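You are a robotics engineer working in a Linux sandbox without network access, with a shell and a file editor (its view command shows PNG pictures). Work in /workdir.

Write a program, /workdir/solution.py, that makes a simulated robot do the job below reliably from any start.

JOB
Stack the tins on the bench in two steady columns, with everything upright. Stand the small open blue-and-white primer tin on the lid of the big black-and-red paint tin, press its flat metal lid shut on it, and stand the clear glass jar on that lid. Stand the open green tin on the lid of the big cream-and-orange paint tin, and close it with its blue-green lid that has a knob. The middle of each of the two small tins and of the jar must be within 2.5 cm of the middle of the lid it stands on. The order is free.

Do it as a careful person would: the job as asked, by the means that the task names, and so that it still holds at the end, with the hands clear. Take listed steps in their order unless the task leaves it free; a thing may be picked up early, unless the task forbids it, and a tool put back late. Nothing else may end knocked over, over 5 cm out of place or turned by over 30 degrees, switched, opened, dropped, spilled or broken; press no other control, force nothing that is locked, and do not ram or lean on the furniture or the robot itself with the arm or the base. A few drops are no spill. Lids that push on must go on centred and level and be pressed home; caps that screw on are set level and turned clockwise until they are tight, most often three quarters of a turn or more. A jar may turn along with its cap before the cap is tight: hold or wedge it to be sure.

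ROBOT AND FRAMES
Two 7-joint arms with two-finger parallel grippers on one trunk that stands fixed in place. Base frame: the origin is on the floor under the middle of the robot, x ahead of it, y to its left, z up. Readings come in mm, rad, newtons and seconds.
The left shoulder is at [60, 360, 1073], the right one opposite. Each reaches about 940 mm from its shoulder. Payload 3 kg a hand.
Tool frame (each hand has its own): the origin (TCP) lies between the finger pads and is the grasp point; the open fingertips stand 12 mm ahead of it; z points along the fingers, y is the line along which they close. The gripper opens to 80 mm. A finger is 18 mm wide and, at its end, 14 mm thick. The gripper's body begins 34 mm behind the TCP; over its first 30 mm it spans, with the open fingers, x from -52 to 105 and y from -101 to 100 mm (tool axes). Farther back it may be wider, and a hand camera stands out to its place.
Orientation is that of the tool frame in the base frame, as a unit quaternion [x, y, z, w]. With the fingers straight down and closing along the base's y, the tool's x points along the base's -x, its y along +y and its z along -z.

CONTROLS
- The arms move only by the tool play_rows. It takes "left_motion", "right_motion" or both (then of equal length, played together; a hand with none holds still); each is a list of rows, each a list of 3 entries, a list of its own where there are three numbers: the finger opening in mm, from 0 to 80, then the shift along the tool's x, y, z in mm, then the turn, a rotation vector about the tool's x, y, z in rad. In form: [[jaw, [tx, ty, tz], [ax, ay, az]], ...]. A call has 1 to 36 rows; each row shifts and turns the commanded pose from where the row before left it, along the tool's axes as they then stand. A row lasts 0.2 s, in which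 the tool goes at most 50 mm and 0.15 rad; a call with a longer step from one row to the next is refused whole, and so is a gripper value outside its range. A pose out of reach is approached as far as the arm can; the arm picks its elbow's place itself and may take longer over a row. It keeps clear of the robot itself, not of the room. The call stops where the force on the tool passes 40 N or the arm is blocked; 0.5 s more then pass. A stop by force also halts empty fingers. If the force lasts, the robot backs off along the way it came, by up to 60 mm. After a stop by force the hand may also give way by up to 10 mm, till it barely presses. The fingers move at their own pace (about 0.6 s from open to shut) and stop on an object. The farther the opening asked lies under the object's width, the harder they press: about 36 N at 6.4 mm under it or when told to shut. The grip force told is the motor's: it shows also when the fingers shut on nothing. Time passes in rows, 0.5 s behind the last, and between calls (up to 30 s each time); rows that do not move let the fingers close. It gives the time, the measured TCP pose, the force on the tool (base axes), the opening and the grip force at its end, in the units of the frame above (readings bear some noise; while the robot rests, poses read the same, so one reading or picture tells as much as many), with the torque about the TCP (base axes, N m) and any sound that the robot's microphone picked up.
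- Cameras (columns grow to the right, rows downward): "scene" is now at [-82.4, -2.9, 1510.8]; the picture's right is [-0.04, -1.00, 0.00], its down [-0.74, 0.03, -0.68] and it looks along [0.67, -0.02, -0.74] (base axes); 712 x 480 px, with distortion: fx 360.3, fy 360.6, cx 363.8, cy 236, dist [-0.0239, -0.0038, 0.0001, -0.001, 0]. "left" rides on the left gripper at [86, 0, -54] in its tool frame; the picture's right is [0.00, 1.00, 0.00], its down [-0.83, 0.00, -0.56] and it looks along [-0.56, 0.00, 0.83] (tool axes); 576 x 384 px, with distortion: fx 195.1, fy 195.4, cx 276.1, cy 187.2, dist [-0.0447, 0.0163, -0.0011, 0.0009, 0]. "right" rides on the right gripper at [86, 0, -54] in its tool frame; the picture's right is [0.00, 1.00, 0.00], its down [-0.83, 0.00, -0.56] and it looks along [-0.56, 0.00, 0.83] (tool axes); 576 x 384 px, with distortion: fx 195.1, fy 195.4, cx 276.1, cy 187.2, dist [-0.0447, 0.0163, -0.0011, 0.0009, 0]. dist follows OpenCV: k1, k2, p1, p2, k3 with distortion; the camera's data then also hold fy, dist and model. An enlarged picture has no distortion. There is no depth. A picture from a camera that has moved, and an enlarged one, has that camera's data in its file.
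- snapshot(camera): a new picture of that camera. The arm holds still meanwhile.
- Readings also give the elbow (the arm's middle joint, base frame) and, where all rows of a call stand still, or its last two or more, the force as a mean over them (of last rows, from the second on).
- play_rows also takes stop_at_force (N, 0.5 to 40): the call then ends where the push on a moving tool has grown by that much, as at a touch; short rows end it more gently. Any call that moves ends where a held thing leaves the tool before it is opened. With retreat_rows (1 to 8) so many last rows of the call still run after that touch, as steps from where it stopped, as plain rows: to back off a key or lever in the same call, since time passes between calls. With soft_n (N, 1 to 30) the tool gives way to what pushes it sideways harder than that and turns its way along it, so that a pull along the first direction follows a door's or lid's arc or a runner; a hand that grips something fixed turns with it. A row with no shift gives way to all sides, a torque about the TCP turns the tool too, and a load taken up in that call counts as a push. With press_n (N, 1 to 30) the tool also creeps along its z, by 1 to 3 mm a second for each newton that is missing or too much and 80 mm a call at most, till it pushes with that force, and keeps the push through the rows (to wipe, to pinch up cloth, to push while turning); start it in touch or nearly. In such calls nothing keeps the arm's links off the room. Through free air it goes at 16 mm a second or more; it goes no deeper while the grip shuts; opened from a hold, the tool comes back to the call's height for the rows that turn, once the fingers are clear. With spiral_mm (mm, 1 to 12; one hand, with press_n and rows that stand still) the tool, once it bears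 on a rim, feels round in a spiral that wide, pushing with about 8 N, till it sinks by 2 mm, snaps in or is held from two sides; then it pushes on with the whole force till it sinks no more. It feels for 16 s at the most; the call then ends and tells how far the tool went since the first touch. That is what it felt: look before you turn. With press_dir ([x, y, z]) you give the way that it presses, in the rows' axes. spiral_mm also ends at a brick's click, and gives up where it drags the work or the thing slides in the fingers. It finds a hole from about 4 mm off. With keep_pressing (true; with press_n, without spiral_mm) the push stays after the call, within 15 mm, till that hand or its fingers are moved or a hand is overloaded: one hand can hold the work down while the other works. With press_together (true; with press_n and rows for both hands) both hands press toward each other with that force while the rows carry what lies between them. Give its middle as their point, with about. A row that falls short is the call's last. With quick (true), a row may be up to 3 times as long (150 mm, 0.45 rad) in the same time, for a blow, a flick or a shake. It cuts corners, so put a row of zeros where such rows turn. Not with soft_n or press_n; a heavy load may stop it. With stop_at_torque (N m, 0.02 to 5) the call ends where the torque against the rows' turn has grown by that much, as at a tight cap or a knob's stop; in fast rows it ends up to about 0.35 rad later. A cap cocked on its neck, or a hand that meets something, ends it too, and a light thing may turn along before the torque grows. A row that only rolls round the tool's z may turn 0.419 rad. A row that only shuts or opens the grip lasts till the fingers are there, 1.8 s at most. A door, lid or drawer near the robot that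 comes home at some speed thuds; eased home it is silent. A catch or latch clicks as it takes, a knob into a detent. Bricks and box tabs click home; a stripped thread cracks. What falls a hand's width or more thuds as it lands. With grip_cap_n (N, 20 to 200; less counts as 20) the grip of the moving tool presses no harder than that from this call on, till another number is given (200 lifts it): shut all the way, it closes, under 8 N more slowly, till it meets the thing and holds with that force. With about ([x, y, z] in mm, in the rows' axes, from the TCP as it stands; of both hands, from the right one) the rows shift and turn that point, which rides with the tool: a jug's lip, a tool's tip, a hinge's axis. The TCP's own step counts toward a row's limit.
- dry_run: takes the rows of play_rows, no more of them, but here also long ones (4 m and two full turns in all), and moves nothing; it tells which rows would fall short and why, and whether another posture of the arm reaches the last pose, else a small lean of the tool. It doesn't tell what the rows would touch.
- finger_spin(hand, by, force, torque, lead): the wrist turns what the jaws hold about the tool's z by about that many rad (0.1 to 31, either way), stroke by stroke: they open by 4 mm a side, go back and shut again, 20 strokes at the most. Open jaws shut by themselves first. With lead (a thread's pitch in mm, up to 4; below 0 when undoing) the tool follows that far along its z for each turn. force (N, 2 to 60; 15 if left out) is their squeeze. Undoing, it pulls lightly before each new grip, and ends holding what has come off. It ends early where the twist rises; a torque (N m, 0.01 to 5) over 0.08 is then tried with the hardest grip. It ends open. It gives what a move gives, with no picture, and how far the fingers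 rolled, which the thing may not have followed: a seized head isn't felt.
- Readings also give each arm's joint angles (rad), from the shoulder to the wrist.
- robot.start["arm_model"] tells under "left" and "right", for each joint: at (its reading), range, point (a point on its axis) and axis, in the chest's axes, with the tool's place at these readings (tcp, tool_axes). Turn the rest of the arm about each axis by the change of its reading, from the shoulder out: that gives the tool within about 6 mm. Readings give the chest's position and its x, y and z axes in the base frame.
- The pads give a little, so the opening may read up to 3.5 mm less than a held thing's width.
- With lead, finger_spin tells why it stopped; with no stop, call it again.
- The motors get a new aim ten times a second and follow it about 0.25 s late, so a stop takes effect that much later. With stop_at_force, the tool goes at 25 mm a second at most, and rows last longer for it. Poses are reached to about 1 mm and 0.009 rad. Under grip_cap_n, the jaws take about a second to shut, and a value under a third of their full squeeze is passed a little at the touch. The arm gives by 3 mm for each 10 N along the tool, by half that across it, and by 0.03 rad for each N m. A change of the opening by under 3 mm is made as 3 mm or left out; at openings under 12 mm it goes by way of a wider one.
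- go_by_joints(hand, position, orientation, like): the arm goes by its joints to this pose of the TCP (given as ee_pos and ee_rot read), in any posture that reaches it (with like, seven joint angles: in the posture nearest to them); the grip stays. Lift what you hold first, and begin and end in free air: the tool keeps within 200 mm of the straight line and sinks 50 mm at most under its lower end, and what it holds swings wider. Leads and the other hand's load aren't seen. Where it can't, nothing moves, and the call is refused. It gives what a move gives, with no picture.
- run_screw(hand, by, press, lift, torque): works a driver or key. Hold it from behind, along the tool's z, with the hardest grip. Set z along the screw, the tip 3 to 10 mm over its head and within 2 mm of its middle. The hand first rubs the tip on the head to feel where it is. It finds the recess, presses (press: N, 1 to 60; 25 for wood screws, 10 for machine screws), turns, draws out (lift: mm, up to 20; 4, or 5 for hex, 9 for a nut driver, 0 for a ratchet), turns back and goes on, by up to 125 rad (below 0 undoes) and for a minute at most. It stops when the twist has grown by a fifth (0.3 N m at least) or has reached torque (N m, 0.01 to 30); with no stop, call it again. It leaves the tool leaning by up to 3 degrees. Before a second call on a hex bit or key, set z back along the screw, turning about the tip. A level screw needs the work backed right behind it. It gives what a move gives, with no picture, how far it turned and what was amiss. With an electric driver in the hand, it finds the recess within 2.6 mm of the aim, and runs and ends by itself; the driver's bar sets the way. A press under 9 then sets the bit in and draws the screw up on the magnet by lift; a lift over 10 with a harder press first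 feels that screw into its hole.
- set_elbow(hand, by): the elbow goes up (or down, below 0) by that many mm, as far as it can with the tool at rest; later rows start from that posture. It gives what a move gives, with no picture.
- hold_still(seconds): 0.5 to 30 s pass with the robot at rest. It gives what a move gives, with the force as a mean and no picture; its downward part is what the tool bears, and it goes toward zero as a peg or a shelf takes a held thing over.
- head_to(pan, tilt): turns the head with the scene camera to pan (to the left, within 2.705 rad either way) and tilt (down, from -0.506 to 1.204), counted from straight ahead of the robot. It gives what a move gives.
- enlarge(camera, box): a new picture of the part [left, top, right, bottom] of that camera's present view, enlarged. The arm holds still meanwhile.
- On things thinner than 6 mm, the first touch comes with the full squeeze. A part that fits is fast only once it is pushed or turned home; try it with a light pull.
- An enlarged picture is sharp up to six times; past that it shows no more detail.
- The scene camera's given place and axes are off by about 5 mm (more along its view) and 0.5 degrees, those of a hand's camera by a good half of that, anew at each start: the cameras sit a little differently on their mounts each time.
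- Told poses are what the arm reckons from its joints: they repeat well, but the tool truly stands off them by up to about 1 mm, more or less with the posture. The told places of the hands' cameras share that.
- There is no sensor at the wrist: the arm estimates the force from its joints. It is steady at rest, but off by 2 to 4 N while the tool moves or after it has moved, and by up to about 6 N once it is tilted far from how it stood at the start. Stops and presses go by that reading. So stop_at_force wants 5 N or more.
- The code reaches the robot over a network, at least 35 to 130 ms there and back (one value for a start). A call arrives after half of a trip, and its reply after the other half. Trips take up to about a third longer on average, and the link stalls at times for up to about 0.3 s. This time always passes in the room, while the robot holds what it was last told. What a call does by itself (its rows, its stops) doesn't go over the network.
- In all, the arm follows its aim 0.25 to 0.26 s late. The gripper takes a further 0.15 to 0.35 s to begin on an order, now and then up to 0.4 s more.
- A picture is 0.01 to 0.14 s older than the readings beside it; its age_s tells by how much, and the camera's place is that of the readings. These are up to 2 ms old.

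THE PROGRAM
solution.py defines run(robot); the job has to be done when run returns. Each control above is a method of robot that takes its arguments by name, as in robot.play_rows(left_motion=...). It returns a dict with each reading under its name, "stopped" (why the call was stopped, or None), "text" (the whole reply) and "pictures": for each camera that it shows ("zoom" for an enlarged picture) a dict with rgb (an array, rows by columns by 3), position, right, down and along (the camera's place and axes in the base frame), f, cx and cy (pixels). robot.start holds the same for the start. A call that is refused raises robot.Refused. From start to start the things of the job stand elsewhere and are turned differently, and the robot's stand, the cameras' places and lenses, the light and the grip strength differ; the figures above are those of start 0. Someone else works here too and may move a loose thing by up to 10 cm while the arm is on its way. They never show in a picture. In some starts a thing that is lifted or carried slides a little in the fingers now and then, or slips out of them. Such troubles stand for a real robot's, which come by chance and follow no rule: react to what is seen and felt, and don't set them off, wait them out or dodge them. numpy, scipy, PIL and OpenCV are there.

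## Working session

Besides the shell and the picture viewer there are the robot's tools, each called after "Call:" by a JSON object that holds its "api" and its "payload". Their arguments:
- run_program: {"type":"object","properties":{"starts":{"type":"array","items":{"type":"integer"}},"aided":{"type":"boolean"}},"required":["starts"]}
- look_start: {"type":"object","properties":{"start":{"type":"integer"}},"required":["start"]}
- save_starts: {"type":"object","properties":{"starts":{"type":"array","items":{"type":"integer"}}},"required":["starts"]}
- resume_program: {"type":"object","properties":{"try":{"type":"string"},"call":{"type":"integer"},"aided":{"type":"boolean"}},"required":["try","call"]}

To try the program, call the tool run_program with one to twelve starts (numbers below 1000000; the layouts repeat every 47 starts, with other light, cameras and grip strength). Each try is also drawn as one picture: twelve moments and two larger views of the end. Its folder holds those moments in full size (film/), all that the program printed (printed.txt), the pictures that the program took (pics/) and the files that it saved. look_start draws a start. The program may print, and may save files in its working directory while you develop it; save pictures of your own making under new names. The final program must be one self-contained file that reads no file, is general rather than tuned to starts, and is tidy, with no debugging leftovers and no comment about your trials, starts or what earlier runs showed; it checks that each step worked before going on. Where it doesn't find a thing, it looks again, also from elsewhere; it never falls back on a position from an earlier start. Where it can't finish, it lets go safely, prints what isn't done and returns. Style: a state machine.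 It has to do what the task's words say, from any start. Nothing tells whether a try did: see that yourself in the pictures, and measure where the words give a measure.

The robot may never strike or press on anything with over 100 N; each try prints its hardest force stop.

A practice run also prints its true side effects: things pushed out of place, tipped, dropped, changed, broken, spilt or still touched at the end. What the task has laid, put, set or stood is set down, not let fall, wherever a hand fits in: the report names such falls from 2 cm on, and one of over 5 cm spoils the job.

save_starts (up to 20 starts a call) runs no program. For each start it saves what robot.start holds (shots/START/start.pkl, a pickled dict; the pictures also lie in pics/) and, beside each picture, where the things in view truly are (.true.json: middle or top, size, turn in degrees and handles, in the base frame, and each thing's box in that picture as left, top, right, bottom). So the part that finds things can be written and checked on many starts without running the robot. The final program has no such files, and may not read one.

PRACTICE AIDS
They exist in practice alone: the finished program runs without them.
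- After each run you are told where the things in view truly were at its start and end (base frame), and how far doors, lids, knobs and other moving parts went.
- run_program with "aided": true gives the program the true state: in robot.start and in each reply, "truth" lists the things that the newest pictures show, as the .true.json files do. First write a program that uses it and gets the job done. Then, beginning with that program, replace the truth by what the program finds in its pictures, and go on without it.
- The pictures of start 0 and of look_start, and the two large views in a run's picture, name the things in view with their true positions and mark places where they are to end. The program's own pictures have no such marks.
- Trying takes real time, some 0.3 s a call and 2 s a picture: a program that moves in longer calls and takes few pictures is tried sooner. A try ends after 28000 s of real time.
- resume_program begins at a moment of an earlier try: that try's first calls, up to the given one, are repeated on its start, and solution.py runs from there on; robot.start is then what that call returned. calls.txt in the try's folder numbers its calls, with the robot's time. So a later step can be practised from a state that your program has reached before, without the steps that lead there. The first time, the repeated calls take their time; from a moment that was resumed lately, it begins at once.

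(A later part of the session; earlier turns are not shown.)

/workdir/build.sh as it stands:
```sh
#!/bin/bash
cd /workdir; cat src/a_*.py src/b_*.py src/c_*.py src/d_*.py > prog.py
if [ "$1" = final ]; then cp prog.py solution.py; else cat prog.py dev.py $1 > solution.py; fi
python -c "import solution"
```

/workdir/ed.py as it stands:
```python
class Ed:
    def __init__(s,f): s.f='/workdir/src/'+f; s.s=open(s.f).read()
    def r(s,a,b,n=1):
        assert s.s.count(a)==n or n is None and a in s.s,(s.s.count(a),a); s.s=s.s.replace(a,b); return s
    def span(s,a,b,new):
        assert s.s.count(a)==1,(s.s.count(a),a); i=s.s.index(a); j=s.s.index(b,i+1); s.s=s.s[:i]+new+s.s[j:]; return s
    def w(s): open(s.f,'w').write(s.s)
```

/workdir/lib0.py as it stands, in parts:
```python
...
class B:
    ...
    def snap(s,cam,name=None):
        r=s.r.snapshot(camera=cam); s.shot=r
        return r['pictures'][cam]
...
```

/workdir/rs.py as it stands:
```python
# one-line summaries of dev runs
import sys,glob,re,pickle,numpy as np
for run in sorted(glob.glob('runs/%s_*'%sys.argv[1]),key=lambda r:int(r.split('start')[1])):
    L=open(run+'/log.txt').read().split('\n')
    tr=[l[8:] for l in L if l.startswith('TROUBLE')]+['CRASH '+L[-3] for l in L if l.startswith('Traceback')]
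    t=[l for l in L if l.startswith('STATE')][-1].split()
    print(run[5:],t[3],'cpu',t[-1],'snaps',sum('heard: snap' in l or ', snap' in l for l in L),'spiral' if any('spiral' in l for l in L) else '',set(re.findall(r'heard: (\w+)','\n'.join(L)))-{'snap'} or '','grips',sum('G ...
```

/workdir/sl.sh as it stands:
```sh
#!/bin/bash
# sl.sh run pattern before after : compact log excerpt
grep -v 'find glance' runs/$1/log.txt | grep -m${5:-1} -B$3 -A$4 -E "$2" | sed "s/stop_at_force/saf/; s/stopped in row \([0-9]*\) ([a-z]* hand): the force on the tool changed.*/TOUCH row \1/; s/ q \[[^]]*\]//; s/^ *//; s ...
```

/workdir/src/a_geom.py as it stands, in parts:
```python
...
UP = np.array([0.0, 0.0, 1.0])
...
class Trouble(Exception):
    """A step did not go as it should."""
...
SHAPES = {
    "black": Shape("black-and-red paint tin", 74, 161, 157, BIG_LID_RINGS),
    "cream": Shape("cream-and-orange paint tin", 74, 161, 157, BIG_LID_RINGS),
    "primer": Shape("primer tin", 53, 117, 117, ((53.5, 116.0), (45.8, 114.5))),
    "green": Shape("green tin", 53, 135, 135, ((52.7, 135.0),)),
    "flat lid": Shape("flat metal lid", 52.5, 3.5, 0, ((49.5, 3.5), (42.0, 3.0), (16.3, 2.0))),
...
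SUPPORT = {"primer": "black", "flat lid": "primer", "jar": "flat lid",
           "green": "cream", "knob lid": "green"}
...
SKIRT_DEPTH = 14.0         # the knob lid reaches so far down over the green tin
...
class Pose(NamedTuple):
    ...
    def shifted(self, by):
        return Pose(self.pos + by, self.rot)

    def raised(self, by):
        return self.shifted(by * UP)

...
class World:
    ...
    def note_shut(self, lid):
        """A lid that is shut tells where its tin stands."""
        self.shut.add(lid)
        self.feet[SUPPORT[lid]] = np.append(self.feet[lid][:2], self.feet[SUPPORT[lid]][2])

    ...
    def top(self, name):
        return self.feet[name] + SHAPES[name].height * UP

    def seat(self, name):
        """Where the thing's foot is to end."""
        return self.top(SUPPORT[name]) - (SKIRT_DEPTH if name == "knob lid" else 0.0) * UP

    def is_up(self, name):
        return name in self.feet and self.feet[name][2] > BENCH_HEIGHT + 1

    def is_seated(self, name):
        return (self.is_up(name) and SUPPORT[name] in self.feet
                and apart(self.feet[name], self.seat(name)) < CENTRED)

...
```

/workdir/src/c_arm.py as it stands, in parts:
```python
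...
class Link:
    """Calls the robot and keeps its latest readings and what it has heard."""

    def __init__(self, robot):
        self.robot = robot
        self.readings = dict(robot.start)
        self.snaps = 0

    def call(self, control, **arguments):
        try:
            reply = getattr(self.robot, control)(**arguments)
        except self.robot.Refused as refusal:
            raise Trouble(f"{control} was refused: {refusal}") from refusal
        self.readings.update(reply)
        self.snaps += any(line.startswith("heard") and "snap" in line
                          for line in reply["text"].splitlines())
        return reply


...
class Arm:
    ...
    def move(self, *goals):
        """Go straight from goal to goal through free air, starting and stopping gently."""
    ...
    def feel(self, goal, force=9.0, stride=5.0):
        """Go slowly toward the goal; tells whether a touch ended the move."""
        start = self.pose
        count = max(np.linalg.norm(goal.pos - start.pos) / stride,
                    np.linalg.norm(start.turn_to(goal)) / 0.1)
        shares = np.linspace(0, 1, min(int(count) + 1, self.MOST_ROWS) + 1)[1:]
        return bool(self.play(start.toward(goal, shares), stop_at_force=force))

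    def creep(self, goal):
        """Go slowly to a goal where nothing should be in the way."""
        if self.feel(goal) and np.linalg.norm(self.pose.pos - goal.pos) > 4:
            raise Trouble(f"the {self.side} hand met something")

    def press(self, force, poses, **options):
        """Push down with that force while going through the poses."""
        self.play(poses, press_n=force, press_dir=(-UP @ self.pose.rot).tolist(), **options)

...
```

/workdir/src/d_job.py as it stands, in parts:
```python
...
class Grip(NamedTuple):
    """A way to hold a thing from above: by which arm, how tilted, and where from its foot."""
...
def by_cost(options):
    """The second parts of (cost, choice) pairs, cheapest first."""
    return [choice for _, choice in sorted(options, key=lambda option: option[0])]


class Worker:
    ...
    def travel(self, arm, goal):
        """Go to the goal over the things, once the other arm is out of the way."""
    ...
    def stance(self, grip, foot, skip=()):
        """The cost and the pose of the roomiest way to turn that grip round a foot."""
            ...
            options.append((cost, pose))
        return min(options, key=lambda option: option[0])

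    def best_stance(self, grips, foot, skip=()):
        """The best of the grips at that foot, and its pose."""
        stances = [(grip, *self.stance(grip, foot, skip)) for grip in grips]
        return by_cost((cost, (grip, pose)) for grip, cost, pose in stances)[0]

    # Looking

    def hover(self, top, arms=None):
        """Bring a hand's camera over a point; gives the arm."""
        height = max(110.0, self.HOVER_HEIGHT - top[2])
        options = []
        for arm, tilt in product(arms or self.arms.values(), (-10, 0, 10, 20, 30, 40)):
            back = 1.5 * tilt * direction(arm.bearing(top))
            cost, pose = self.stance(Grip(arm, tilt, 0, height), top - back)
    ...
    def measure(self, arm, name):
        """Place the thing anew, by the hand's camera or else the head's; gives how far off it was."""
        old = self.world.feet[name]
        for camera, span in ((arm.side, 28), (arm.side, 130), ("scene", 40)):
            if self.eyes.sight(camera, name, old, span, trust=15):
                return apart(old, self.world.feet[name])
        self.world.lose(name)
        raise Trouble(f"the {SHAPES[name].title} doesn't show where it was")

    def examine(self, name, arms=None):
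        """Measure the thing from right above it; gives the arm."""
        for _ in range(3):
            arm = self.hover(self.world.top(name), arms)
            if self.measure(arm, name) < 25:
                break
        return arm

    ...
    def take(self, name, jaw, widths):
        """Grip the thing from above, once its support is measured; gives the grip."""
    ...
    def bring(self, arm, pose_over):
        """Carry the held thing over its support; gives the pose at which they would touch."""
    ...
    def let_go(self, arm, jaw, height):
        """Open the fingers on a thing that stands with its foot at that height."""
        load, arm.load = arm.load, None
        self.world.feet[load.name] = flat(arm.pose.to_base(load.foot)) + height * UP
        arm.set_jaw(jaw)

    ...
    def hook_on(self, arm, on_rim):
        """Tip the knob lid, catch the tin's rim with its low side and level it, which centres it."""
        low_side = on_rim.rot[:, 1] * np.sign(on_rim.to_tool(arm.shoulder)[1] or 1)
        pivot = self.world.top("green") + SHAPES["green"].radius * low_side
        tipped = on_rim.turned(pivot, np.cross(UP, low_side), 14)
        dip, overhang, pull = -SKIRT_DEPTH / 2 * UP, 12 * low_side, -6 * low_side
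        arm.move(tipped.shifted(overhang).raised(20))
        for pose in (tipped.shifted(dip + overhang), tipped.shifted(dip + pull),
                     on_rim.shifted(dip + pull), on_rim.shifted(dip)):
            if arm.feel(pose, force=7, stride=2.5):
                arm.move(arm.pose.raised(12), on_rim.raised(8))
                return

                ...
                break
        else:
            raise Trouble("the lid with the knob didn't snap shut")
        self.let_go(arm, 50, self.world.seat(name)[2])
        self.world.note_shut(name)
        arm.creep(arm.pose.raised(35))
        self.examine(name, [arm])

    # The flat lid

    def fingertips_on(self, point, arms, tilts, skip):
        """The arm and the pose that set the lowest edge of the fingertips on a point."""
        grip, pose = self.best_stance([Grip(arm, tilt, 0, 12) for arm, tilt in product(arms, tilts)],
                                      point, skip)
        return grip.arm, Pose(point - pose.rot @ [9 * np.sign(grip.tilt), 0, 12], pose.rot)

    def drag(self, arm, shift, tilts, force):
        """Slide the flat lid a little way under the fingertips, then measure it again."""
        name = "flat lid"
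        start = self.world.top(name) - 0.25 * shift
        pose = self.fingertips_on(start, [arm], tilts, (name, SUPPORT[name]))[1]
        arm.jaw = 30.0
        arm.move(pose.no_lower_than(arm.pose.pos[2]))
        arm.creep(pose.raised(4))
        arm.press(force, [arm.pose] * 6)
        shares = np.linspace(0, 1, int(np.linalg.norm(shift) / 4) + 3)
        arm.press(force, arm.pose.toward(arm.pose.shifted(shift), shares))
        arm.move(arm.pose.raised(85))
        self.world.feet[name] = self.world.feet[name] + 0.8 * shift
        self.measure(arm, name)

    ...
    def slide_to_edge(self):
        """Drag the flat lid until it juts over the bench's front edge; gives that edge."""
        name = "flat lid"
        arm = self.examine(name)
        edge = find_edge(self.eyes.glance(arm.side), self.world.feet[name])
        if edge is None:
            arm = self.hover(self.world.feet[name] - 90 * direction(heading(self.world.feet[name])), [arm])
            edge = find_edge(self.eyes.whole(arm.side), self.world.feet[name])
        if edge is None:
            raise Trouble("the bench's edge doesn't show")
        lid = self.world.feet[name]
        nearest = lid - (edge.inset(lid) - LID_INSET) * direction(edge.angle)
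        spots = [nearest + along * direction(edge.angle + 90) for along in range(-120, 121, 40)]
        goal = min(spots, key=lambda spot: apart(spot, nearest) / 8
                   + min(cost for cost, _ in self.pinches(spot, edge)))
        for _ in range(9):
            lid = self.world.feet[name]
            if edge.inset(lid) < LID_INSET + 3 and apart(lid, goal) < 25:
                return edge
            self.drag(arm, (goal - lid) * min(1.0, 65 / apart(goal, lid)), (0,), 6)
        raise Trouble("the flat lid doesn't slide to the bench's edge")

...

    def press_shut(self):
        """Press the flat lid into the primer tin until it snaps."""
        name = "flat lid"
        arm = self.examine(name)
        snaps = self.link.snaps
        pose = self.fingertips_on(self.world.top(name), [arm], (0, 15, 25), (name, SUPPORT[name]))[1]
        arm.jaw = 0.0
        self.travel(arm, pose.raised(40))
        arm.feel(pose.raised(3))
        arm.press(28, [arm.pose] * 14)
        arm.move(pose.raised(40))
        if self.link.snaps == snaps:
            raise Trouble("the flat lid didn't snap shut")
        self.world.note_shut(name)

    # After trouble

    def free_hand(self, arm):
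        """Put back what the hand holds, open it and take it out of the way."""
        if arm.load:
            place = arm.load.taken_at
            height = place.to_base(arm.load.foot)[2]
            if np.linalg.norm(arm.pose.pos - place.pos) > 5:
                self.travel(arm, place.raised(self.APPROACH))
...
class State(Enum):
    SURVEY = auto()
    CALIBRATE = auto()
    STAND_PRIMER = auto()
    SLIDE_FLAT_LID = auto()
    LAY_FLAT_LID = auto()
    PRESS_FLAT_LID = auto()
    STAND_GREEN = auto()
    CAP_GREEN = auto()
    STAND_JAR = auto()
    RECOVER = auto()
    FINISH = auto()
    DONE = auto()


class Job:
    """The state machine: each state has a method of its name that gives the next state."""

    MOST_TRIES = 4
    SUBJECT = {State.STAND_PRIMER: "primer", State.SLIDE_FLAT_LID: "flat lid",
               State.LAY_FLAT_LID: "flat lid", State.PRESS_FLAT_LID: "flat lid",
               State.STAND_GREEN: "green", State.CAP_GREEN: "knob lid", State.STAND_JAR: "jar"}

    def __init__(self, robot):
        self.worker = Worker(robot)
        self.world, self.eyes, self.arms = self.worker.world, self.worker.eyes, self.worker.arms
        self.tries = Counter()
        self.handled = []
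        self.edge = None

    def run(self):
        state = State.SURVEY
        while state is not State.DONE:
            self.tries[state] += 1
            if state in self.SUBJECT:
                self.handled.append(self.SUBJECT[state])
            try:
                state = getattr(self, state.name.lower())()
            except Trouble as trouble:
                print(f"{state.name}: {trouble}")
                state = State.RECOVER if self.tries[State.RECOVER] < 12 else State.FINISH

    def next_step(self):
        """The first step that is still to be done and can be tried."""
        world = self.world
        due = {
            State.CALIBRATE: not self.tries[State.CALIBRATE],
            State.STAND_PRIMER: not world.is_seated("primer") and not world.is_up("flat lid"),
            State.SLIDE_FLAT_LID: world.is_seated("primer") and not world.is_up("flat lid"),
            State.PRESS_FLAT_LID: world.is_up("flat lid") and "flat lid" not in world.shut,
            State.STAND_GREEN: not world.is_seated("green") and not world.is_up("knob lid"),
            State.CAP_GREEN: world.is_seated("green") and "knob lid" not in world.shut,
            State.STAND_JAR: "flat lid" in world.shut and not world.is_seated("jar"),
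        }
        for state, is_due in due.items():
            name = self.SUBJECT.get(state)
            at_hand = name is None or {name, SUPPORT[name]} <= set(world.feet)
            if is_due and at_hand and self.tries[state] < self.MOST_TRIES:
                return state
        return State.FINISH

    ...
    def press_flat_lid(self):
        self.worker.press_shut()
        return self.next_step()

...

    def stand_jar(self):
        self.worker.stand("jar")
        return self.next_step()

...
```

```bash
cd /workdir && python rs.py 014; for s in 4 30; do grep -v 'find glance' runs/014_start$s/log.txt | awk '/STATE cap_green/{f=1} /STATE stand_jar/{f=0} f' | grep -A22 'fit green' | sed "s/stop_at_force/saf/; s/ q \[[^]]*\]//; s/^ *//; s/\.0\([],]\)/\1/g" | cut -c1-150; echo; done;  grep -v 'find glance' runs/014_start4/log.txt | awk '/STATE stand_jar/{f=1} f' | grep -B8 -A10 'fit flat' | sed "s/stop_at_force/saf/; s/ q \[[^]]*\]//; s/^ *//; s/\.0\([],]\)/\1/g" | cut -c1-150
```

```text
014_start4 t=410 cpu 17 snaps 2   grips 6 maxtilt 14 | stand_primer the primer tin left the fingers ; stand_primer the primer tin left the fingers
014_start15 t=357 cpu 16 snaps 2   grips 4 maxtilt 14 | 
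014_start16 t=332 cpu 15 snaps 2   grips 4 maxtilt 14 | 
014_start25 t=346 cpu 15 snaps 2   grips 4 maxtilt 14 | 
014_start30 t=343 cpu 16 snaps 2 spiral  grips 4 maxtilt 15 | 
014_start43 t=356 cpu 14 snaps 3  {'pop'} grips 4 maxtilt 14 | 
#217 fit green 0.89 [0.  0.3 0. ] err [-0.   1.5]
#218 344.1 r play 6  [622.8, -124.8, 1131.8] F [1.9, 0.4, 0.7] T [-0.03, 0.08, 0.01] w 19.4 45.3 
TRUE knob lid [631, -146, 1114] -> [625, -129, 1112] tilt 14 [1075, 1149]
#219 346.9 r play 11 {'saf': 7} [623.1, -124.3, 1104.1] F [2.2, -0.2, 0.6] T [0.07, 0.2, 0.02] w 19.4 44.7 
TRUE knob lid [625, -129, 1112] -> [625, -129, 1084] tilt 14 [1047, 1121]
#220 349.1 r play 8 {'saf': 7} [630, -141.3, 1104.1] F [0.7, 0.2, 1.9] T [0.03, 0.22, 0.14] w 19.4 45.4 
TRUE green [631, -148, 990] -> [633, -151, 991] tilt 0 [923, 1058]
TRUE knob lid [625, -129, 1084] -> [632, -146, 1084] tilt 14 [1047, 1122]
#221 351.1 r play 7 {'saf': 7} [632.8, -152.5, 1093.7] F [0.6, 0.1, 1.6] T [0.13, 0.14, 0.08] w 19.4 45.1 
TRUE knob lid [632, -146, 1084] -> [633, -152, 1073] tilt 0 [1051, 1095]
#222 352.2 r play 3 {'saf': 7} [631, -146.9, 1092.7] F [1.2, -0.9, 0.6] T [0.07, 0.15, 0.06] w 19.4 44.7 
TRUE green [633, -151, 991] -> [631, -147, 990] tilt 0 [923, 1058]
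TRUE knob lid [633, -152, 1073] -> [631, -146, 1072] tilt 0 [1050, 1094]
#223 355.2 r play 12 {'press_n': 18} [631.1, -147.1, 1086.5] F [-1.4, -2.9, 17.2] T [0.09, 0.29, 0.1] w 19.4 44.5  heard: snap
TRUE knob lid [631, -146, 1072] -> [631, -147, 1066] tilt 0 [1044, 1088]
#224 357.6 r play 3  [631.2, -147.1, 1087.5] F [1.2, -1.2, 1.1] T [0.07, 0.18, 0.08] w 50.4 0.0 
#225 359.8 r play 8 {'saf': 9.0} [630.5, -147.2, 1112.7] F [1.4, -0.4, 0.2] T [-0.07, 0.05, 0.08] w 50.4 0.1 
#227 360.9 r play 2  [630.4, -147, 1133.2] F [1.9, -0.2, 1.2] T [-0.14, 0.18, -0.02] w 50.4 0.1 
#228 362.3 r play 4  [617, -151.5, 1197.4] F [2.1, -1, 1.7] T [0.04, 0.18, 0.05] w 50.4 0.1 
#229 find sight right knob lid 28 pitch 0.60 0.72 0.72 0.19 0.19 0.19 [ 632.1 -144.7 1044. ] err [1.1 2.3]
world black[ 0.9 -0.7] cream[-1.2  1.4] timer[-0.1 -0.5] jar[0.5 2.1] primer[ 0.8 -0.3] flat lid[ 0.8 -0.3] green[-0.3  0.2] knob lid[1.1 2.3]

#175 fit green 0.65 [0.  0.3 0. ] err [1.7 2. ]
#176 267.8 r play 6  [471.8, -640.9, 1132.2] F [-1.5, 0.1, 1.3] T [0.05, -0.09, -0.13] w 19.9 27.5 
TRUE knob lid [485, -620, 1114] -> [475, -638, 1113] tilt 15 [1073, 1154]
#177 270.8 r play 12 {'saf': 7} [470.3, -640.7, 1104] F [-0.5, -1.1, 1.9] T [0.26, -0.04, 0] w 19.9 27.3 
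TRUE knob lid [475, -638, 1113] -> [473, -638, 1085] tilt 14 [1045, 1125]
#178 273.0 r play 8 {'saf': 7} [481.5, -625, 1104.5] F [-1.8, -2.3, 1.7] T [0.18, -0.27, 0.04] w 19.9 28.1 
TRUE green [482, -622, 990] -> [489, -615, 990] tilt 0 [923, 1058]
TRUE knob lid [473, -638, 1085] -> [485, -622, 1086] tilt 14 [1046, 1126]
#179 275.0 r play 7 {'saf': 7} [487.2, -615.6, 1097.1] F [-1.5, -1.8, 6.9] T [0.36, -0.13, 0.05] w 19.9 27.7 
TRUE knob lid [485, -622, 1086] -> [488, -616, 1078] tilt 3 [1053, 1103]
#180 276.4 r play 3 {'saf': 7} [485.4, -617.2, 1096.6] F [0.3, -0.5, 1.7] T [0.1, -0.07, -0.08] w 19.9 28.0 stopped in row 3 (right hand): the force o
TRUE knob lid [488, -616, 1078] -> [487, -617, 1077] tilt 3 [1051, 1104]
#181 277.4 r play 2  [485.4, -617.4, 1108.2] F [-0.2, 1.1, -0.6] T [-0.11, -0.07, -0.13] w 19.5 27.6 
TRUE knob lid [487, -617, 1077] -> [487, -617, 1089] tilt 3 [1063, 1115]
#182 278.5 r play 2  [484, -621.1, 1107.9] F [-0.4, 1.2, 0.9] T [-0.04, -0.05, -0.04] w 19.5 27.6 
TRUE knob lid [487, -617, 1089] -> [485, -621, 1089] tilt 3 [1063, 1114]
#183 281.5 r play 12 {'press_n': 18} [483.5, -620.7, 1096.7] F [-2.4, 0.7, 16.9] T [0.49, -0.04, 0.14] w 19.9 28.0 
TRUE knob lid [485, -621, 1089] -> [485, -621, 1077] tilt 4 [1051, 1104]
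#184 293.4 r play 12 {'press_n': 18, 'spiral_mm': 7} [484.3, -615.6, 1085.4] F [-1, -0.2, 4.6] T [0.24, -0.1, 0.02] w 19.5 28.2 stopped in row 12 (rig
TRUE green [489, -615, 990] -> [485, -617, 990] tilt 0 [922, 1057]
TRUE knob lid [485, -621, 1077] -> [485, -616, 1066] tilt 0 [1044, 1089]
#185 296.5 r play 12 {'press_n': 18} [484.5, -615.7, 1084.4] F [-2.5, -0.3, 17.3] T [0.2, -0.11, 0.06] w 19.5 28.2  heard: snap
#186 298.6 r play 3  [484.8, -615.8, 1084.1] F [-1.3, -0.4, 1.9] T [0.09, -0.19, 0.07] w 49.5 0.0 

#246 386.2 l play 3  [431, -249.1, 884.7] F [1, 0.5, -2] T [0, -0.03, 0.19] w 4.2 45.1 
TRUE jar [460, -229, 817] -> [460, -229, 843] tilt 0 [788, 898]
#248 392.3 l play 27  [431.1, -249.2, 1214.2] F [0.6, 1.2, -2.9] T [-0.17, 0.03, 0.16] w 3.2 45.1 
TRUE jar [461, -229, 843] -> [463, -233, 1172] tilt 6 [1112, 1232]
#249 397.7 l play 24  [579.3, 9.3, 1215.6] F [0.3, 0.6, -3] T [0.11, -0.07, 0.08] w 3.2 45.2 
TRUE jar [463, -233, 1172] -> [603, 36, 1174] tilt 8 [1112, 1235]
#250 399.3 l play 5  [577.8, 8.4, 1175.5] F [0.7, 1.2, -0.1] T [-0.11, 0.03, 0.04] w 3.2 44.9 
TRUE jar [603, 36, 1174] -> [601, 36, 1134] tilt 8 [1072, 1195]
#251 fit flat lid 0.75 [-1.   0.7  0. ] err [1.1 0. ]
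#252 402.0 l play 10 {'saf': 9.0} [577.7, 8.7, 1146.7] F [1.3, 1.3, -0.8] T [-0.12, 0.1, 0.11] w 3.2 45.0 
TRUE jar [601, 36, 1133] -> [601, 36, 1105] tilt 8 [1043, 1166]
#253 404.0 l play 16 {'saf': 5.5} [576.9, 8.4, 1144.5] F [2.2, 0.4, -1] T [0.03, 0.29, 0.07] w 3.2 44.7 stopped in row 7 (left hand): the force on the
TRUE jar [601, 36, 1105] -> [600, 36, 1103] tilt 8 [1042, 1164]
#254 405.4 l play 3  [577, 8.4, 1144.6] F [2.1, 0.3, 0.8] T [0.07, 0.25, 0.02] w 32.2 0.1 
TRUE jar [600, 36, 1103] -> [605, 33, 1098] tilt 0 [1043, 1153]
#255 408.0 l play 10 {'saf': 9.0} [577.4, 8.6, 1189.4] F [0.5, 2.1, -0.7] T [-0.1, -0.13, 0.02] w 32.2 0.1 
#257 409.1 l play 2  [577.1, 8.4, 1198.9] F [1, 2.3, -1] T [-0.16, 0, 0.03] w 32.2 0.1 
#258 410.4 l play 4  [569.8, 54.7, 1263.5] F [1.3, 1.3, -2.4] T [-0.19, -0.03, -0.19] w 32.2 0.0 
#259 find sight left jar 28 pitch 0.69 0.43 0.42 0.23 0.04 0.01 [ 606.3   31.6 1043.5] err [ 1.3 -1.4]
```

```bash
cd /workdir && ./sl.sh 014_start43 pop 8 6; ./sl.sh 014_start4 'left the fingers' 7 4 2
```

```text
#177 306.1 r play 7 {'saf': 7} [585.6, -106.4, 1093.6] F [-0.4, -0.2, -1.8] T [0.16, -0.04, 0.03] w 19.5 26.1 
TRUE green [585, -107, 990] -> [584, -105, 991] tilt 0 [923, 1058]
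TRUE knob lid [582, -102, 1086] -> [584, -106, 1073] tilt 2 [1048, 1097]
#178 307.3 r play 3 {'saf': 7} [582.6, -102.4, 1092.7] F [-0.7, -0.8, -0.3] T [0.14, -0.24, 0.03] w 19.5 26.4 
TRUE green [584, -105, 991] -> [581, -102, 990] tilt 0 [923, 1058]
TRUE knob lid [584, -106, 1073] -> [581, -102, 1072] tilt 2 [1048, 1097]
#179 310.3 r play 12 {'press_n': 18} [583.4, -101.6, 1085.6] F [-4, -0.8, 15.6] T [0.02, -0.13, -0.02] w 19.5 25.6  heard: snap
TRUE knob lid [581, -102, 1072] -> [582, -102, 1065] tilt 1 [1043, 1088]
#180 312.8 r play 3  [583.5, -101.4, 1086.9] F [-0.8, -0.4, -0.3] T [0.05, -0.23, -0.02] w 49.5 0.0  heard: pop
#181 315.1 r play 8 {'saf': 9.0} [583.1, -102.6, 1113.3] F [-0.9, -1.3, -0.4] T [0.27, -0.22, -0.02] w 49.5 0.1  heard: snap
#183 316.3 r play 2  [583.7, -102.1, 1132.9] F [-0.2, -0.2, -0.1] T [0.07, -0.09, -0.06] w 49.5 0.1 
#184 317.7 r play 4  [570.1, -109, 1197.8] F [-0.8, -0.5, -0.7] T [0.16, -0.24, -0.03] w 49.5 0.1 
#185 find sight right knob lid 28 pitch 0.60 0.74 0.74 0.24 0.17 0.16 [ 583.8 -100.2 1044. ] err [1.8 1.8]
world black[-0.1  0.2] cream[ 0.6 -0. ] timer[-0.6 -0.2] jar[0.6 0.7] primer[-0.2  1. ] flat lid[-0.2  1. ] green[1.9 0. ] knob lid[1.8 1.8]
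STATE stand_jar #185 t=318 cpu 13
#46 find sight left primer 28 pitch 0.78 0.91 0.91 0.11 [604.5 205.7 762. ] err [ 0.5 -0.3]
#48 63.4 l play 13 {'saf': 9.0} [618.6, 254.3, 904.9] F [-0.8, -0.6, 1.4] T [-0.01, -0.16, 0.09] w 37.8 0.0 
#50 65.7 l play 8 {'saf': 9.0} [617.7, 253.1, 866.5] F [-0.5, 0.6, -0.5] T [-0.15, -0.09, 0.2] w 37.8 0.1 
#51 67.3 l play 3  [617.6, 253.6, 866.4] F [-0.5, 1.6, -1] T [-0.29, -0.11, 0.15] w 4.0 45.2 
#53 68.9 l play 3  [618, 254.2, 890.4] F [0.5, 2.8, -0.9] T [0.09, -0.04, 0.2] w 2.6 45.3 
#55 70.3 l play 15  [617.6, 252.8, 924.7] F [1.1, -0.1, -1.9] T [-0.03, -0.02, 0.05] w 0.0 34.3 stopped in row 5 (left hand): the held thing left the tool; the commanded pose is now the 
TRUE primer [604, 206, 821] -> [603, 204, 820] tilt 0 [762, 879]
TROUBLE stand_primer the primer tin left the fingers
STATE recover #55 t=70 cpu 9
#56 71.9 l play 3  [617.6, 252.9, 924.5] F [1.3, -0.1, -1.8] T [-0.04, -0.01, 0.03] w 25.0 0.0 
#58 76.4 l play 19  [362.1, 536, 1252.4] F [0.9, 0.4, -0.7] T [-0.06, 0.02, 0.16] w 25.0 0.1 
world black[ 0.8 -1.2] cream[-2.3 -0.7] green[-2.   0.4] flat lid[ 0.7 -0.4] knob lid[-0.8  0. ] timer[-0.1 -0.5] jar[0.5 2.1]
--
#70 88.5 l play 13 {'saf': 9.0} [617.3, 250.8, 906.3] F [0.5, 0.7, 0.3] T [-0.02, -0.03, 0.12] w 38.0 0.0 
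#72 91.0 l play 9 {'saf': 9.0} [618.6, 251.7, 865.3] F [1.1, -1, 1.2] T [0.04, -0.06, 0.17] w 38.0 0.1 
#73 92.6 l play 3  [618.4, 251.9, 865.4] F [-0.8, -0.5, 1.5] T [-0.2, -0.06, -0.02] w 3.2 45.0 
#75 94.1 l play 3  [618.2, 252.3, 890.8] F [2, 1.2, -11] T [0.41, -0.1, 0.07] w 3.2 45.0 
TRUE primer [603, 204, 820] -> [604, 206, 843] tilt 3 [781, 905]
#77 96.0 l play 15  [618.7, 252.7, 944] F [2.2, 2.1, -0.8] T [-0.17, 0.01, 0.08] w 0.0 34.8 stopped in row 6 (left hand): the held thing left the tool; the commanded pose is now the 
TRUE primer [604, 206, 843] -> [615, 240, 820] tilt 0 [762, 879]
TROUBLE stand_primer the primer tin left the fingers
STATE recover #77 t=96 cpu 10
#78 97.5 l play 3  [618.8, 252.3, 943.9] F [1.5, 2.1, -0.3] T [-0.23, -0.01, 0.02] w 25.0 0.0 
#80 102.0 l play 19  [362.5, 536.1, 1252.7] F [0.8, 0, -0.7] T [0, -0.04, 0.14] w 25.0 0.1 
world black[ 1. -1.] cream[-2.3 -0.7] green[-2.   0.4] flat lid[ 0.7 -0.4] knob lid[-0.8  0. ] timer[-0.1 -0.5] jar[0.5 2.1]
```

```bash
cd /workdir && for r in runs/01[234]_*; do echo -n "${r:5} "; awk '/GRIP primer/{g=$0; f=1} f&&/play 3  /&&/ w [0-9]\.[0-9] /{match($0,/ w [0-9.]+ [0-9.]+/); printf "%s %s |", g, substr($0,RSTART,RLENGTH); f=0} /fit black/{printf " %s %s", last, tl} / w /{match($0,/ w [0-9.]+/); last=substr($0,RSTART,RLENGTH)} /TRUE primer/{match($0,/tilt [0-9]+/); tl=substr($0,RSTART,RLENGTH)}' $r/log.txt; echo; done; ls runs/014_start4/pics | sed -n '38,50p' | tr '\n' ' '
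```

```text
012_start0   GRIP primer left (24, 50.0, 104.0)  w 4.8 35.8 |  w 4.8 tilt 1
013_start15   GRIP primer left (10, 50.0, 104.0)  w 3.3 23.6 |  GRIP primer left (10, 50.0, 104.0)  w 3.0 23.9 |  w 4.0 tilt 4
013_start16   GRIP primer left (10, 50.0, 104.0)  w 3.7 39.7 |  w 3.7 tilt 0
013_start25   GRIP primer left (10, 50.0, 104.0)  w 4.6 27.5 |  w 5.0 tilt 4
013_start30   GRIP primer right (30, -50.0, 104.0)  w 5.1 27.7 |  w 4.7 tilt 6
013_start32   GRIP primer left (10, 50.0, 104.0)  w 4.0 43.4 |  w 4.0 tilt 1
013_start4   GRIP primer left (10, 50.0, 104.0)  w 3.6 44.8 |  w 3.8 tilt 3
013_start43   GRIP primer left (10, 50.0, 104.0)  w 4.5 25.5 |  w 5.2 tilt 4
013_start9   GRIP primer left (10, 50.0, 104.0)  w 4.4 41.7 |  w 4.4 tilt 1
014_start15   GRIP primer left (10, 50.0, 104.0)  w 3.3 24.8 |  w 4.3 tilt 5
014_start16   GRIP primer left (10, 50.0, 104.0)  w 3.6 40.3 |  w 3.6 tilt 1
014_start25   GRIP primer left (10, 50.0, 104.0)  w 4.6 28.3 |  w 5.0 tilt 4
014_start30   GRIP primer right (30, 50.0, 104.0)  w 4.7 27.7 |  w 5.1 tilt 6
014_start4   GRIP primer left (10, 50.0, 104.0)  w 4.0 45.2 |  GRIP primer left (10, 50.0, 104.0)  w 3.2 45.0 |  GRIP primer left (10, 50.0, 104.0)  w 3.1 44.6 |  w 3.1 tilt 0
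014_start43   GRIP primer left (10, 50.0, 104.0)  w 4.8 25.9 |  w 5.2 tilt 4
039_right.png 043_right.json 043_right.png 051_zoom.json 051_zoom.png 054_zoom.json 054_zoom.png 055_left.json 055_left.png 058_left.json 058_left.png 061_left.json 061_left.png 
```

```bash
cd /workdir && python - <<'E'
from ed import Ed
e=Ed('c_arm.py')
e.r('''    """Calls the robot and keeps its latest readings and what it has heard."""''','''    """Calls the robot, keeps its latest readings and counts the lids that are shut by their sounds."""''')
e.r('self.snaps = 0','self.shut_lids = 0')
e.r('''        self.snaps += any(line.startswith("heard") and "snap" in line
                          for line in reply["text"].splitlines())
''','''        for line in reply["text"].splitlines():
            if line.startswith("heard"):
                self.shut_lids += line.count("snap") - line.count("pop")
''')
e.w()
e=Ed('d_job.py')
e.r('trust=15','trust=28')
e.span('        dip, overhang, pull =','    # The flat lid','''        dip = -SKIRT_DEPTH / 2 * UP
        arm.move(tipped.shifted(12 * low_side).raised(20))
        for pose, overhang in ((tipped, 12), (tipped, -1), (on_rim, -7), (on_rim, 0)):
            if arm.feel(pose.shifted(dip + overhang * low_side), force=7, stride=1.5):
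                if pose is tipped:
                    arm.move(arm.pose.raised(12), on_rim.raised(8))
                return

    def cap(self):
        """Carry the knob lid to the green tin and push it over the rim."""
        name = "knob lid"
        grip = self.take(name, jaw=50.0, widths=(14.0, 25.0))
        arm = grip.arm
        on_rim = self.bring(arm, lambda top: self.stance(grip, top, [SUPPORT[name]])[1])
        self.hook_on(arm, on_rim)
        for search in ({}, {"spiral_mm": 7}, {}):
            arm.press(15, [arm.pose] * 12, **search)
            if self.heard_shut():
                break
        else:
            raise Trouble("the lid with the knob doesn't go over the green tin")
        self.let_go(arm, 50, self.world.seat(name)[2])
        arm.creep(arm.pose.raised(35))

    def heard_shut(self):
        """Has one more lid snapped shut than is noted, and not popped open again?"""
        return self.link.shut_lids > len(self.world.shut)

    # Pressing with the fingertips

    def fingertips_on(self, name, point, arm, tilts):
        """The pose that sets the lowest edge of the fingertips on a point of a lid."""
        grips = [Grip(arm, tilt, 0, 12) for tilt in tilts]
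        stances = [self.stance(grip, point, [name, SUPPORT[name]]) for grip in grips]
        tilt, rot = by_cost((cost, (tilt, pose.rot)) for tilt, (cost, pose) in zip(tilts, stances))[0]
        return Pose(point - rot @ [9 * np.sign(tilt), 0, 12], rot)

    def press_shut(self, name):
        """Press on the middle of a lid that lies on its tin, and listen for the snap."""
        arm = self.examine(name)
        pose = self.fingertips_on(name, self.world.top(name), arm, (0, 15, 25))
        arm.jaw = 0.0
        self.travel(arm, pose.raised(40))
        arm.feel(pose.raised(3))
        arm.press(26, [arm.pose] * 14)
        arm.move(pose.raised(40))
        if not self.heard_shut():
            raise Trouble(f"the {SHAPES[name].title} didn't snap shut")
        self.world.note_shut(name)

''')
i=e.s.rindex('    def fingertips_on(self, point'); j=e.s.index('    def drag(self'); e.s=e.s[:i]+e.s[j:]
i=e.s.rindex('    def press_shut(self):'); j=e.s.index('    # After trouble'); e.s=e.s[:i]+e.s[j:]
e.span('    def best_stance(self','    # Looking','')
e.r('def drag(self, arm, shift, tilts, force):','def drag(self, arm, shift):')
e.r('''        start = self.world.top(name) - 0.25 * shift
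        pose = self.fingertips_on(start, [arm], tilts, (name, SUPPORT[name]))[1]
''','''        pose = self.fingertips_on(name, self.world.top(name) - 0.25 * shift, arm, (0,))
''')
e.r('arm.press(force, ','arm.press(6, ',2)
e.r(''', (0,), 6)''',')')
e.r('''    CAP_GREEN = auto()
''','''    CAP_GREEN = auto()
    PRESS_KNOB_LID = auto()
''')
e.r('''               State.STAND_GREEN: "green", State.CAP_GREEN: "knob lid", State.STAND_JAR: "jar"}''','''               State.STAND_GREEN: "green", State.CAP_GREEN: "knob lid",
               State.PRESS_KNOB_LID: "knob lid", State.STAND_JAR: "jar"}''')
e.r('''            State.CAP_GREEN: world.is_seated("green") and "knob lid" not in world.shut,
''','''            State.CAP_GREEN: world.is_seated("green") and not world.is_up("knob lid"),
            State.PRESS_KNOB_LID: world.is_up("knob lid") and "knob lid" not in world.shut,
''')
e.r('self.worker.press_shut()','self.worker.press_shut("flat lid")')
e.r('''    def stand_jar(self):''','''    def press_knob_lid(self):
        self.worker.press_shut("knob lid")
        return self.next_step()

    def stand_jar(self):''')
e.r('MOST_TRIES = 4','MOST_TRIES = 6\n    MOST_RECOVERIES = 18')
e.r('< 12 else State.FINISH','< self.MOST_RECOVERIES else State.FINISH')
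e.w()
E
./build.sh; grep -h heard runs/01*/log.txt | grep -o 'heard.*' | sort | uniq -c
```

```text
      1 heard: pop
     29 heard: snap
```

Call:
{"api": "run_program", "payload": {"starts": [1,3,5,6,7,8,10,11,12,13,14,17], "aided": true}}

```text
start 1: the program ran to its end; ended at 442 s after 211 calls; force stops 0; side effects: none; picture: runs/015_start1/film.png
truly, at the start (base frame, mm): primer tin middle [719.0, 519.0, 820.0], turned -180.0 degrees; lid middle [787.0, 116.0, 921.0], turned -97.0 degrees; lid middle [650.0, 400.0, 764.0], turned -90.0 degrees; brush jar middle [619.0, 33.0, 817.0], turned 152.0 degrees; spacer tin middle [652.0, -230.0, 829.0], turned -30.0 degrees; lid middle [830.0, -83.0, 921.0], turned 176.0 degrees; lid middle [670.0, -400.0, 784.0], turned -90.0 degrees; dial middle [630.0, 160.0, 810.0], turned to 0.0 degrees (shut 0.0, open 355.0); setting timer middle [630.0, 160.0, 779.0], turned -90.0 degrees; masonry paint tin middle [787.0, 116.0, 840.0], turned -97.0 degrees
truly, at the end (base frame, mm): primer tin middle [788.0, 117.0, 981.0], turned 167.0 degrees; lid middle [787.0, 116.0, 921.0], turned -97.0 degrees; lid middle [788.0, 117.0, 1042.0], turned -126.0 degrees; brush jar middle [790.0, 116.0, 1099.0], turned 140.0 degrees; spacer tin middle [831.0, -80.0, 990.0], turned -2.0 degrees; lid middle [830.0, -83.0, 921.0], turned 176.0 degrees; lid middle [831.0, -80.0, 1066.0], turned -66.0 degrees
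truly, parts that move: dial turns from 0 (shut) to 355 (open) degrees: 0 at the start, 0 to 0 on the way, 0 at the end; fixings drawer slides from 0 (shut) to 330 (open) mm: 0 at the start, 0 to 0 on the way, 0 at the end; safety drawer slides from 0 (shut) to 330 (open) mm: 0 at the start, 0 to 0 on the way, 0 at the end; tiling drawer slides from 0 (shut) to 330 (open) mm: 0 at the start, 0 to 0 on the way, 0 at the end

start 3: the program ran to its end; ended at 454 s after 209 calls; force stops 0; side effects: none; picture: runs/015_start3/film.png
truly, at the start (base frame, mm): primer tin middle [703.0, 325.0, 820.0], turned -178.0 degrees; lid middle [689.0, 41.0, 921.0], turned -86.0 degrees; lid middle [550.0, 350.0, 764.0], turned -90.0 degrees; brush jar middle [509.0, -192.0, 817.0], turned -134.0 degrees; spacer tin middle [630.0, -300.0, 829.0], turned -90.0 degrees; lid middle [730.0, -150.0, 921.0], turned -90.0 degrees; lid middle [570.0, -450.0, 784.0], turned -90.0 degrees; dial middle [530.0, 110.0, 810.0], turned to 0.0 degrees (shut 0.0, open 355.0)
truly, at the end (base frame, mm): primer tin middle [690.0, 41.0, 981.0], turned 157.0 degrees; lid middle [689.0, 41.0, 921.0], turned -86.0 degrees; lid middle [690.0, 41.0, 1042.0], turned -120.0 degrees; brush jar middle [692.0, 41.0, 1098.0], turned -108.0 degrees; spacer tin middle [733.0, -149.0, 990.0], turned -82.0 degrees; lid middle [730.0, -150.0, 921.0], turned -90.0 degrees; lid middle [733.0, -149.0, 1065.0], turned -59.0 degrees
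truly, parts that move: dial turns from 0 (shut) to 355 (open) degrees: 0 at the start, 0 to 0 on the way, 0 at the end; fixings drawer slides from 0 (shut) to 330 (open) mm: 0 at the start, 0 to 0 on the way, 0 at the end; safety drawer slides from 0 (shut) to 330 (open) mm: 0 at the start, 0 to 0 on the way, 0 at the end

start 5: the program ran to its end; ended at 455 s after 233 calls; force stops 0; side effects: none; picture: runs/015_start5/film.png
truly, at the start (base frame, mm): primer tin middle [776.0, 435.0, 820.0], turned -88.0 degrees; lid middle [810.0, 100.0, 921.0], turned -90.0 degrees; lid middle [650.0, 400.0, 764.0], turned -90.0 degrees; brush jar middle [662.0, -14.0, 817.0], turned 75.0 degrees; spacer tin middle [620.0, -252.0, 829.0], turned 178.0 degrees; lid middle [833.0, -89.0, 921.0], turned 162.0 degrees; lid middle [670.0, -400.0, 784.0], turned -90.0 degrees; dial middle [630.0, 160.0, 810.0], turned to 0.0 degrees (shut 0.0, open 355.0); setting timer middle [630.0, 160.0, 779.0], turned -90.0 degrees
truly, at the end (base frame, mm): primer tin middle [811.0, 101.0, 981.0], turned -92.0 degrees; lid middle [810.0, 100.0, 921.0], turned -90.0 degrees; lid middle [811.0, 101.0, 1042.0], turned -126.0 degrees; brush jar middle [814.0, 100.0, 1098.0], turned 64.0 degrees; spacer tin middle [833.0, -93.0, 990.0], turned 167.0 degrees; lid middle [833.0, -89.0, 921.0], turned 162.0 degrees; lid middle [833.0, -93.0, 1067.0], turned -67.0 degrees
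truly, parts that move: dial turns from 0 (shut) to 355 (open) degrees: 0 at the start, 0 to 0 on the way, 0 at the end; fixings drawer slides from 0 (shut) to 330 (open) mm: 0 at the start, 0 to 0 on the way, 0 at the end; safety drawer slides from 0 (shut) to 330 (open) mm: 0 at the start, 0 to 0 on the way, 0 at the end; tiling drawer slides from 0 (shut) to 330 (open) mm: 0 at the start, 0 to 0 on the way, 0 at the end
CAP_GREEN: the right hand met something

start 6: the program ran to its end; ended at 435 s after 212 calls; force stops 0; side effects: none; picture: runs/015_start6/film.png
truly, at the start (base frame, mm): primer tin middle [799.0, 548.0, 820.0], turned 179.0 degrees; lid middle [780.0, 206.0, 921.0], turned -4.0 degrees; lid middle [650.0, 450.0, 764.0], turned -90.0 degrees; brush jar middle [639.0, 83.0, 817.0], turned -170.0 degrees; spacer tin middle [644.0, -181.0, 829.0], turned 163.0 degrees; lid middle [830.0, -50.0, 921.0], turned -90.0 degrees; lid middle [670.0, -350.0, 784.0], turned -90.0 degrees; dial middle [630.0, 210.0, 810.0], turned to 0.0 degrees (shut 0.0, open 355.0); setting timer middle [630.0, 210.0, 779.0], turned -90.0 degrees
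truly, at the end (base frame, mm): primer tin middle [781.0, 203.0, 981.0], turned 173.0 degrees; lid middle [780.0, 206.0, 921.0], turned -4.0 degrees; lid middle [781.0, 203.0, 1042.0], turned -125.0 degrees; brush jar middle [780.0, 202.0, 1098.0], turned 179.0 degrees; spacer tin middle [831.0, -47.0, 990.0], turned 146.0 degrees; lid middle [830.0, -50.0, 921.0], turned -90.0 degrees; lid middle [831.0, -47.0, 1066.0], turned -69.0 degrees
truly, parts that move: dial turns from 0 (shut) to 355 (open) degrees: 0 at the start, 0 to 0 on the way, 0 at the end; fixings drawer slides from 0 (shut) to 330 (open) mm: 0 at the start, 0 to 0 on the way, 0 at the end; safety drawer slides from 0 (shut) to 330 (open) mm: 0 at the start, 0 to 0 on the way, 0 at the end; tiling drawer slides from 0 (shut) to 330 (open) mm: 0 at the start, 0 to 0 on the way, 0 at the end

start 7: the simulator could not run this start; take another

start 8: the program ran to its end; ended at 430 s after 211 calls; force stops 0; side effects: none; picture: runs/015_start8/film.png
truly, at the start (base frame, mm): primer tin middle [639.0, 535.0, 820.0], turned 1.0 degrees; lid middle [729.0, 183.0, 921.0], turned -1.0 degrees; lid middle [600.0, 400.0, 764.0], turned -90.0 degrees; brush jar middle [616.0, -66.0, 817.0], turned 95.0 degrees; spacer tin middle [578.0, -222.0, 829.0], turned -22.0 degrees; lid middle [772.0, -119.0, 921.0], turned 62.0 degrees; lid middle [620.0, -400.0, 784.0], turned -90.0 degrees; emulsion tin middle [772.0, -119.0, 840.0], turned 62.0 degrees; dial middle [580.0, 160.0, 810.0], turned to 0.0 degrees (shut 0.0, open 355.0); setting timer middle [580.0, 160.0, 779.0], turned -90.0 degrees
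truly, at the end (base frame, mm): primer tin middle [733.0, 182.0, 981.0], turned -28.0 degrees; lid middle [729.0, 183.0, 921.0], turned -1.0 degrees; lid middle [733.0, 182.0, 1042.0], turned -112.0 degrees; brush jar middle [734.0, 183.0, 1098.0], turned 142.0 degrees; spacer tin middle [772.0, -114.0, 990.0], turned -17.0 degrees; lid middle [772.0, -119.0, 921.0], turned 62.0 degrees; lid middle [772.0, -114.0, 1065.0], turned -67.0 degrees
truly, parts that move: dial turns from 0 (shut) to 355 (open) degrees: 0 at the start, 0 to 0 on the way, 0 at the end; fixings drawer slides from 0 (shut) to 330 (open) mm: 0 at the start, 0 to 0 on the way, 0 at the end; safety drawer slides from 0 (shut) to 330 (open) mm: 0 at the start, 0 to 0 on the way, 0 at the end; tiling drawer slides from 0 (shut) to 330 (open) mm: 0 at the start, 0 to 0 on the way, 0 at the end

start 10: the program ran to its end; ended at 460 s after 230 calls; force stops 0; side effects: none; picture: runs/015_start10/film.png
truly, at the start (base frame, mm): primer tin middle [615.0, 473.0, 820.0], turned 12.0 degrees; lid middle [620.0, 100.0, 921.0], turned -17.0 degrees; lid middle [500.0, 300.0, 764.0], turned -90.0 degrees; brush jar middle [537.0, -164.0, 817.0], turned -119.0 degrees; spacer tin middle [496.0, -316.0, 829.0], turned 39.0 degrees; lid middle [680.0, -200.0, 921.0], turned -90.0 degrees; lid middle [520.0, -500.0, 784.0], turned -90.0 degrees; emulsion tin middle [680.0, -200.0, 840.0], turned -90.0 degrees; masonry paint tin middle [620.0, 100.0, 840.0], turned -17.0 degrees; dial middle [480.0, 60.0, 810.0], turned to 0.0 degrees (shut 0.0, open 355.0)
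truly, at the end (base frame, mm): primer tin middle [621.0, 101.0, 981.0], turned -26.0 degrees; lid middle [620.0, 100.0, 921.0], turned -17.0 degrees; lid middle [621.0, 101.0, 1042.0], turned -110.0 degrees; brush jar middle [622.0, 101.0, 1098.0], turned -119.0 degrees; spacer tin middle [683.0, -198.0, 990.0], turned 49.0 degrees; lid middle [680.0, -200.0, 921.0], turned -90.0 degrees; lid middle [683.0, -197.0, 1065.0], turned -58.0 degrees
truly, parts that move: dial turns from 0 (shut) to 355 (open) degrees: 0 at the start, 0 to 0 on the way, 0 at the end; fixings drawer slides from 0 (shut) to 330 (open) mm: 0 at the start, 0 to 0 on the way, 0 at the end; safety drawer slides from 0 (shut) to 330 (open) mm: 0 at the start, 0 to 0 on the way, 0 at the end; tiling drawer slides from 0 (shut) to 330 (open) mm: 0 at the start, 0 to 0 on the way, 0 at the end

start 11: the program ran to its end; ended at 455 s after 216 calls; force stops 0; side effects: none; picture: runs/015_start11/film.png
truly, at the start (base frame, mm): primer tin middle [745.0, 324.0, 820.0], turned -60.0 degrees; lid middle [735.0, 87.0, 921.0], turned -100.0 degrees; lid middle [600.0, 400.0, 764.0], turned -90.0 degrees; brush jar middle [640.0, -134.0, 817.0], turned -176.0 degrees; spacer tin middle [603.0, -257.0, 829.0], turned -21.0 degrees; lid middle [780.0, -100.0, 921.0], turned -90.0 degrees; lid middle [620.0, -400.0, 784.0], turned -90.0 degrees; dial middle [580.0, 160.0, 810.0], turned to 0.0 degrees (shut 0.0, open 355.0); setting timer middle [580.0, 160.0, 779.0], turned -90.0 degrees; masonry paint tin middle [735.0, 87.0, 840.0], turned -100.0 degrees
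truly, at the end (base frame, mm): primer tin middle [738.0, 86.0, 981.0], turned -78.0 degrees; lid middle [735.0, 87.0, 921.0], turned -100.0 degrees; lid middle [738.0, 86.0, 1042.0], turned -120.0 degrees; brush jar middle [741.0, 84.0, 1098.0], turned 174.0 degrees; spacer tin middle [780.0, -103.0, 990.0], turned -29.0 degrees; lid middle [780.0, -100.0, 921.0], turned -90.0 degrees; lid middle [780.0, -103.0, 1065.0], turned -67.0 degrees
truly, parts that move: dial turns from 0 (shut) to 355 (open) degrees: 0 at the start, 0 to 0 on the way, 0 at the end; fixings drawer slides from 0 (shut) to 330 (open) mm: 0 at the start, 0 to 0 on the way, 0 at the end; safety drawer slides from 0 (shut) to 330 (open) mm: 0 at the start, 0 to 0 on the way, 0 at the end

start 12: the simulator could not run this start; take another

start 13: the program ran to its end; ended at 458 s after 228 calls; force stops 0; side effects: none; picture: runs/015_start13/film.png
truly, at the start (base frame, mm): primer tin middle [699.0, 479.0, 820.0], turned 112.0 degrees; lid middle [780.0, 63.0, 921.0], turned -13.0 degrees; lid middle [650.0, 350.0, 764.0], turned -90.0 degrees; brush jar middle [607.0, -58.0, 817.0], turned 126.0 degrees; spacer tin middle [628.0, -257.0, 829.0], turned -121.0 degrees; lid middle [834.0, -171.0, 921.0], turned 92.0 degrees; lid middle [670.0, -450.0, 784.0], turned -90.0 degrees
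truly, at the end (base frame, mm): primer tin middle [779.0, 59.0, 981.0], turned 58.0 degrees; lid middle [780.0, 63.0, 921.0], turned -13.0 degrees; lid middle [779.0, 59.0, 1042.0], turned -121.0 degrees; brush jar middle [783.0, 57.0, 1098.0], turned 83.0 degrees; spacer tin middle [835.0, -167.0, 990.0], turned -99.0 degrees; lid middle [834.0, -171.0, 921.0], turned 92.0 degrees; lid middle [835.0, -167.0, 1066.0], turned -68.0 degrees
truly, parts that move: dial turns from 0 (shut) to 355 (open) degrees: 0 at the start, 0 to 0 on the way, 0 at the end; fixings drawer slides from 0 (shut) to 330 (open) mm: 0 at the start, 0 to 0 on the way, 0 at the end; safety drawer slides from 0 (shut) to 330 (open) mm: 0 at the start, 0 to 0 on the way, 0 at the end; tiling drawer slides from 0 (shut) to 330 (open) mm: 0 at the start, 0 to 0 on the way, 0 at the end
STAND_JAR: the fingers shut to 0.0 mm, not on the glass jar

start 14: the simulator could not run this start; take another

start 17: the simulator could not run this start; take another
```

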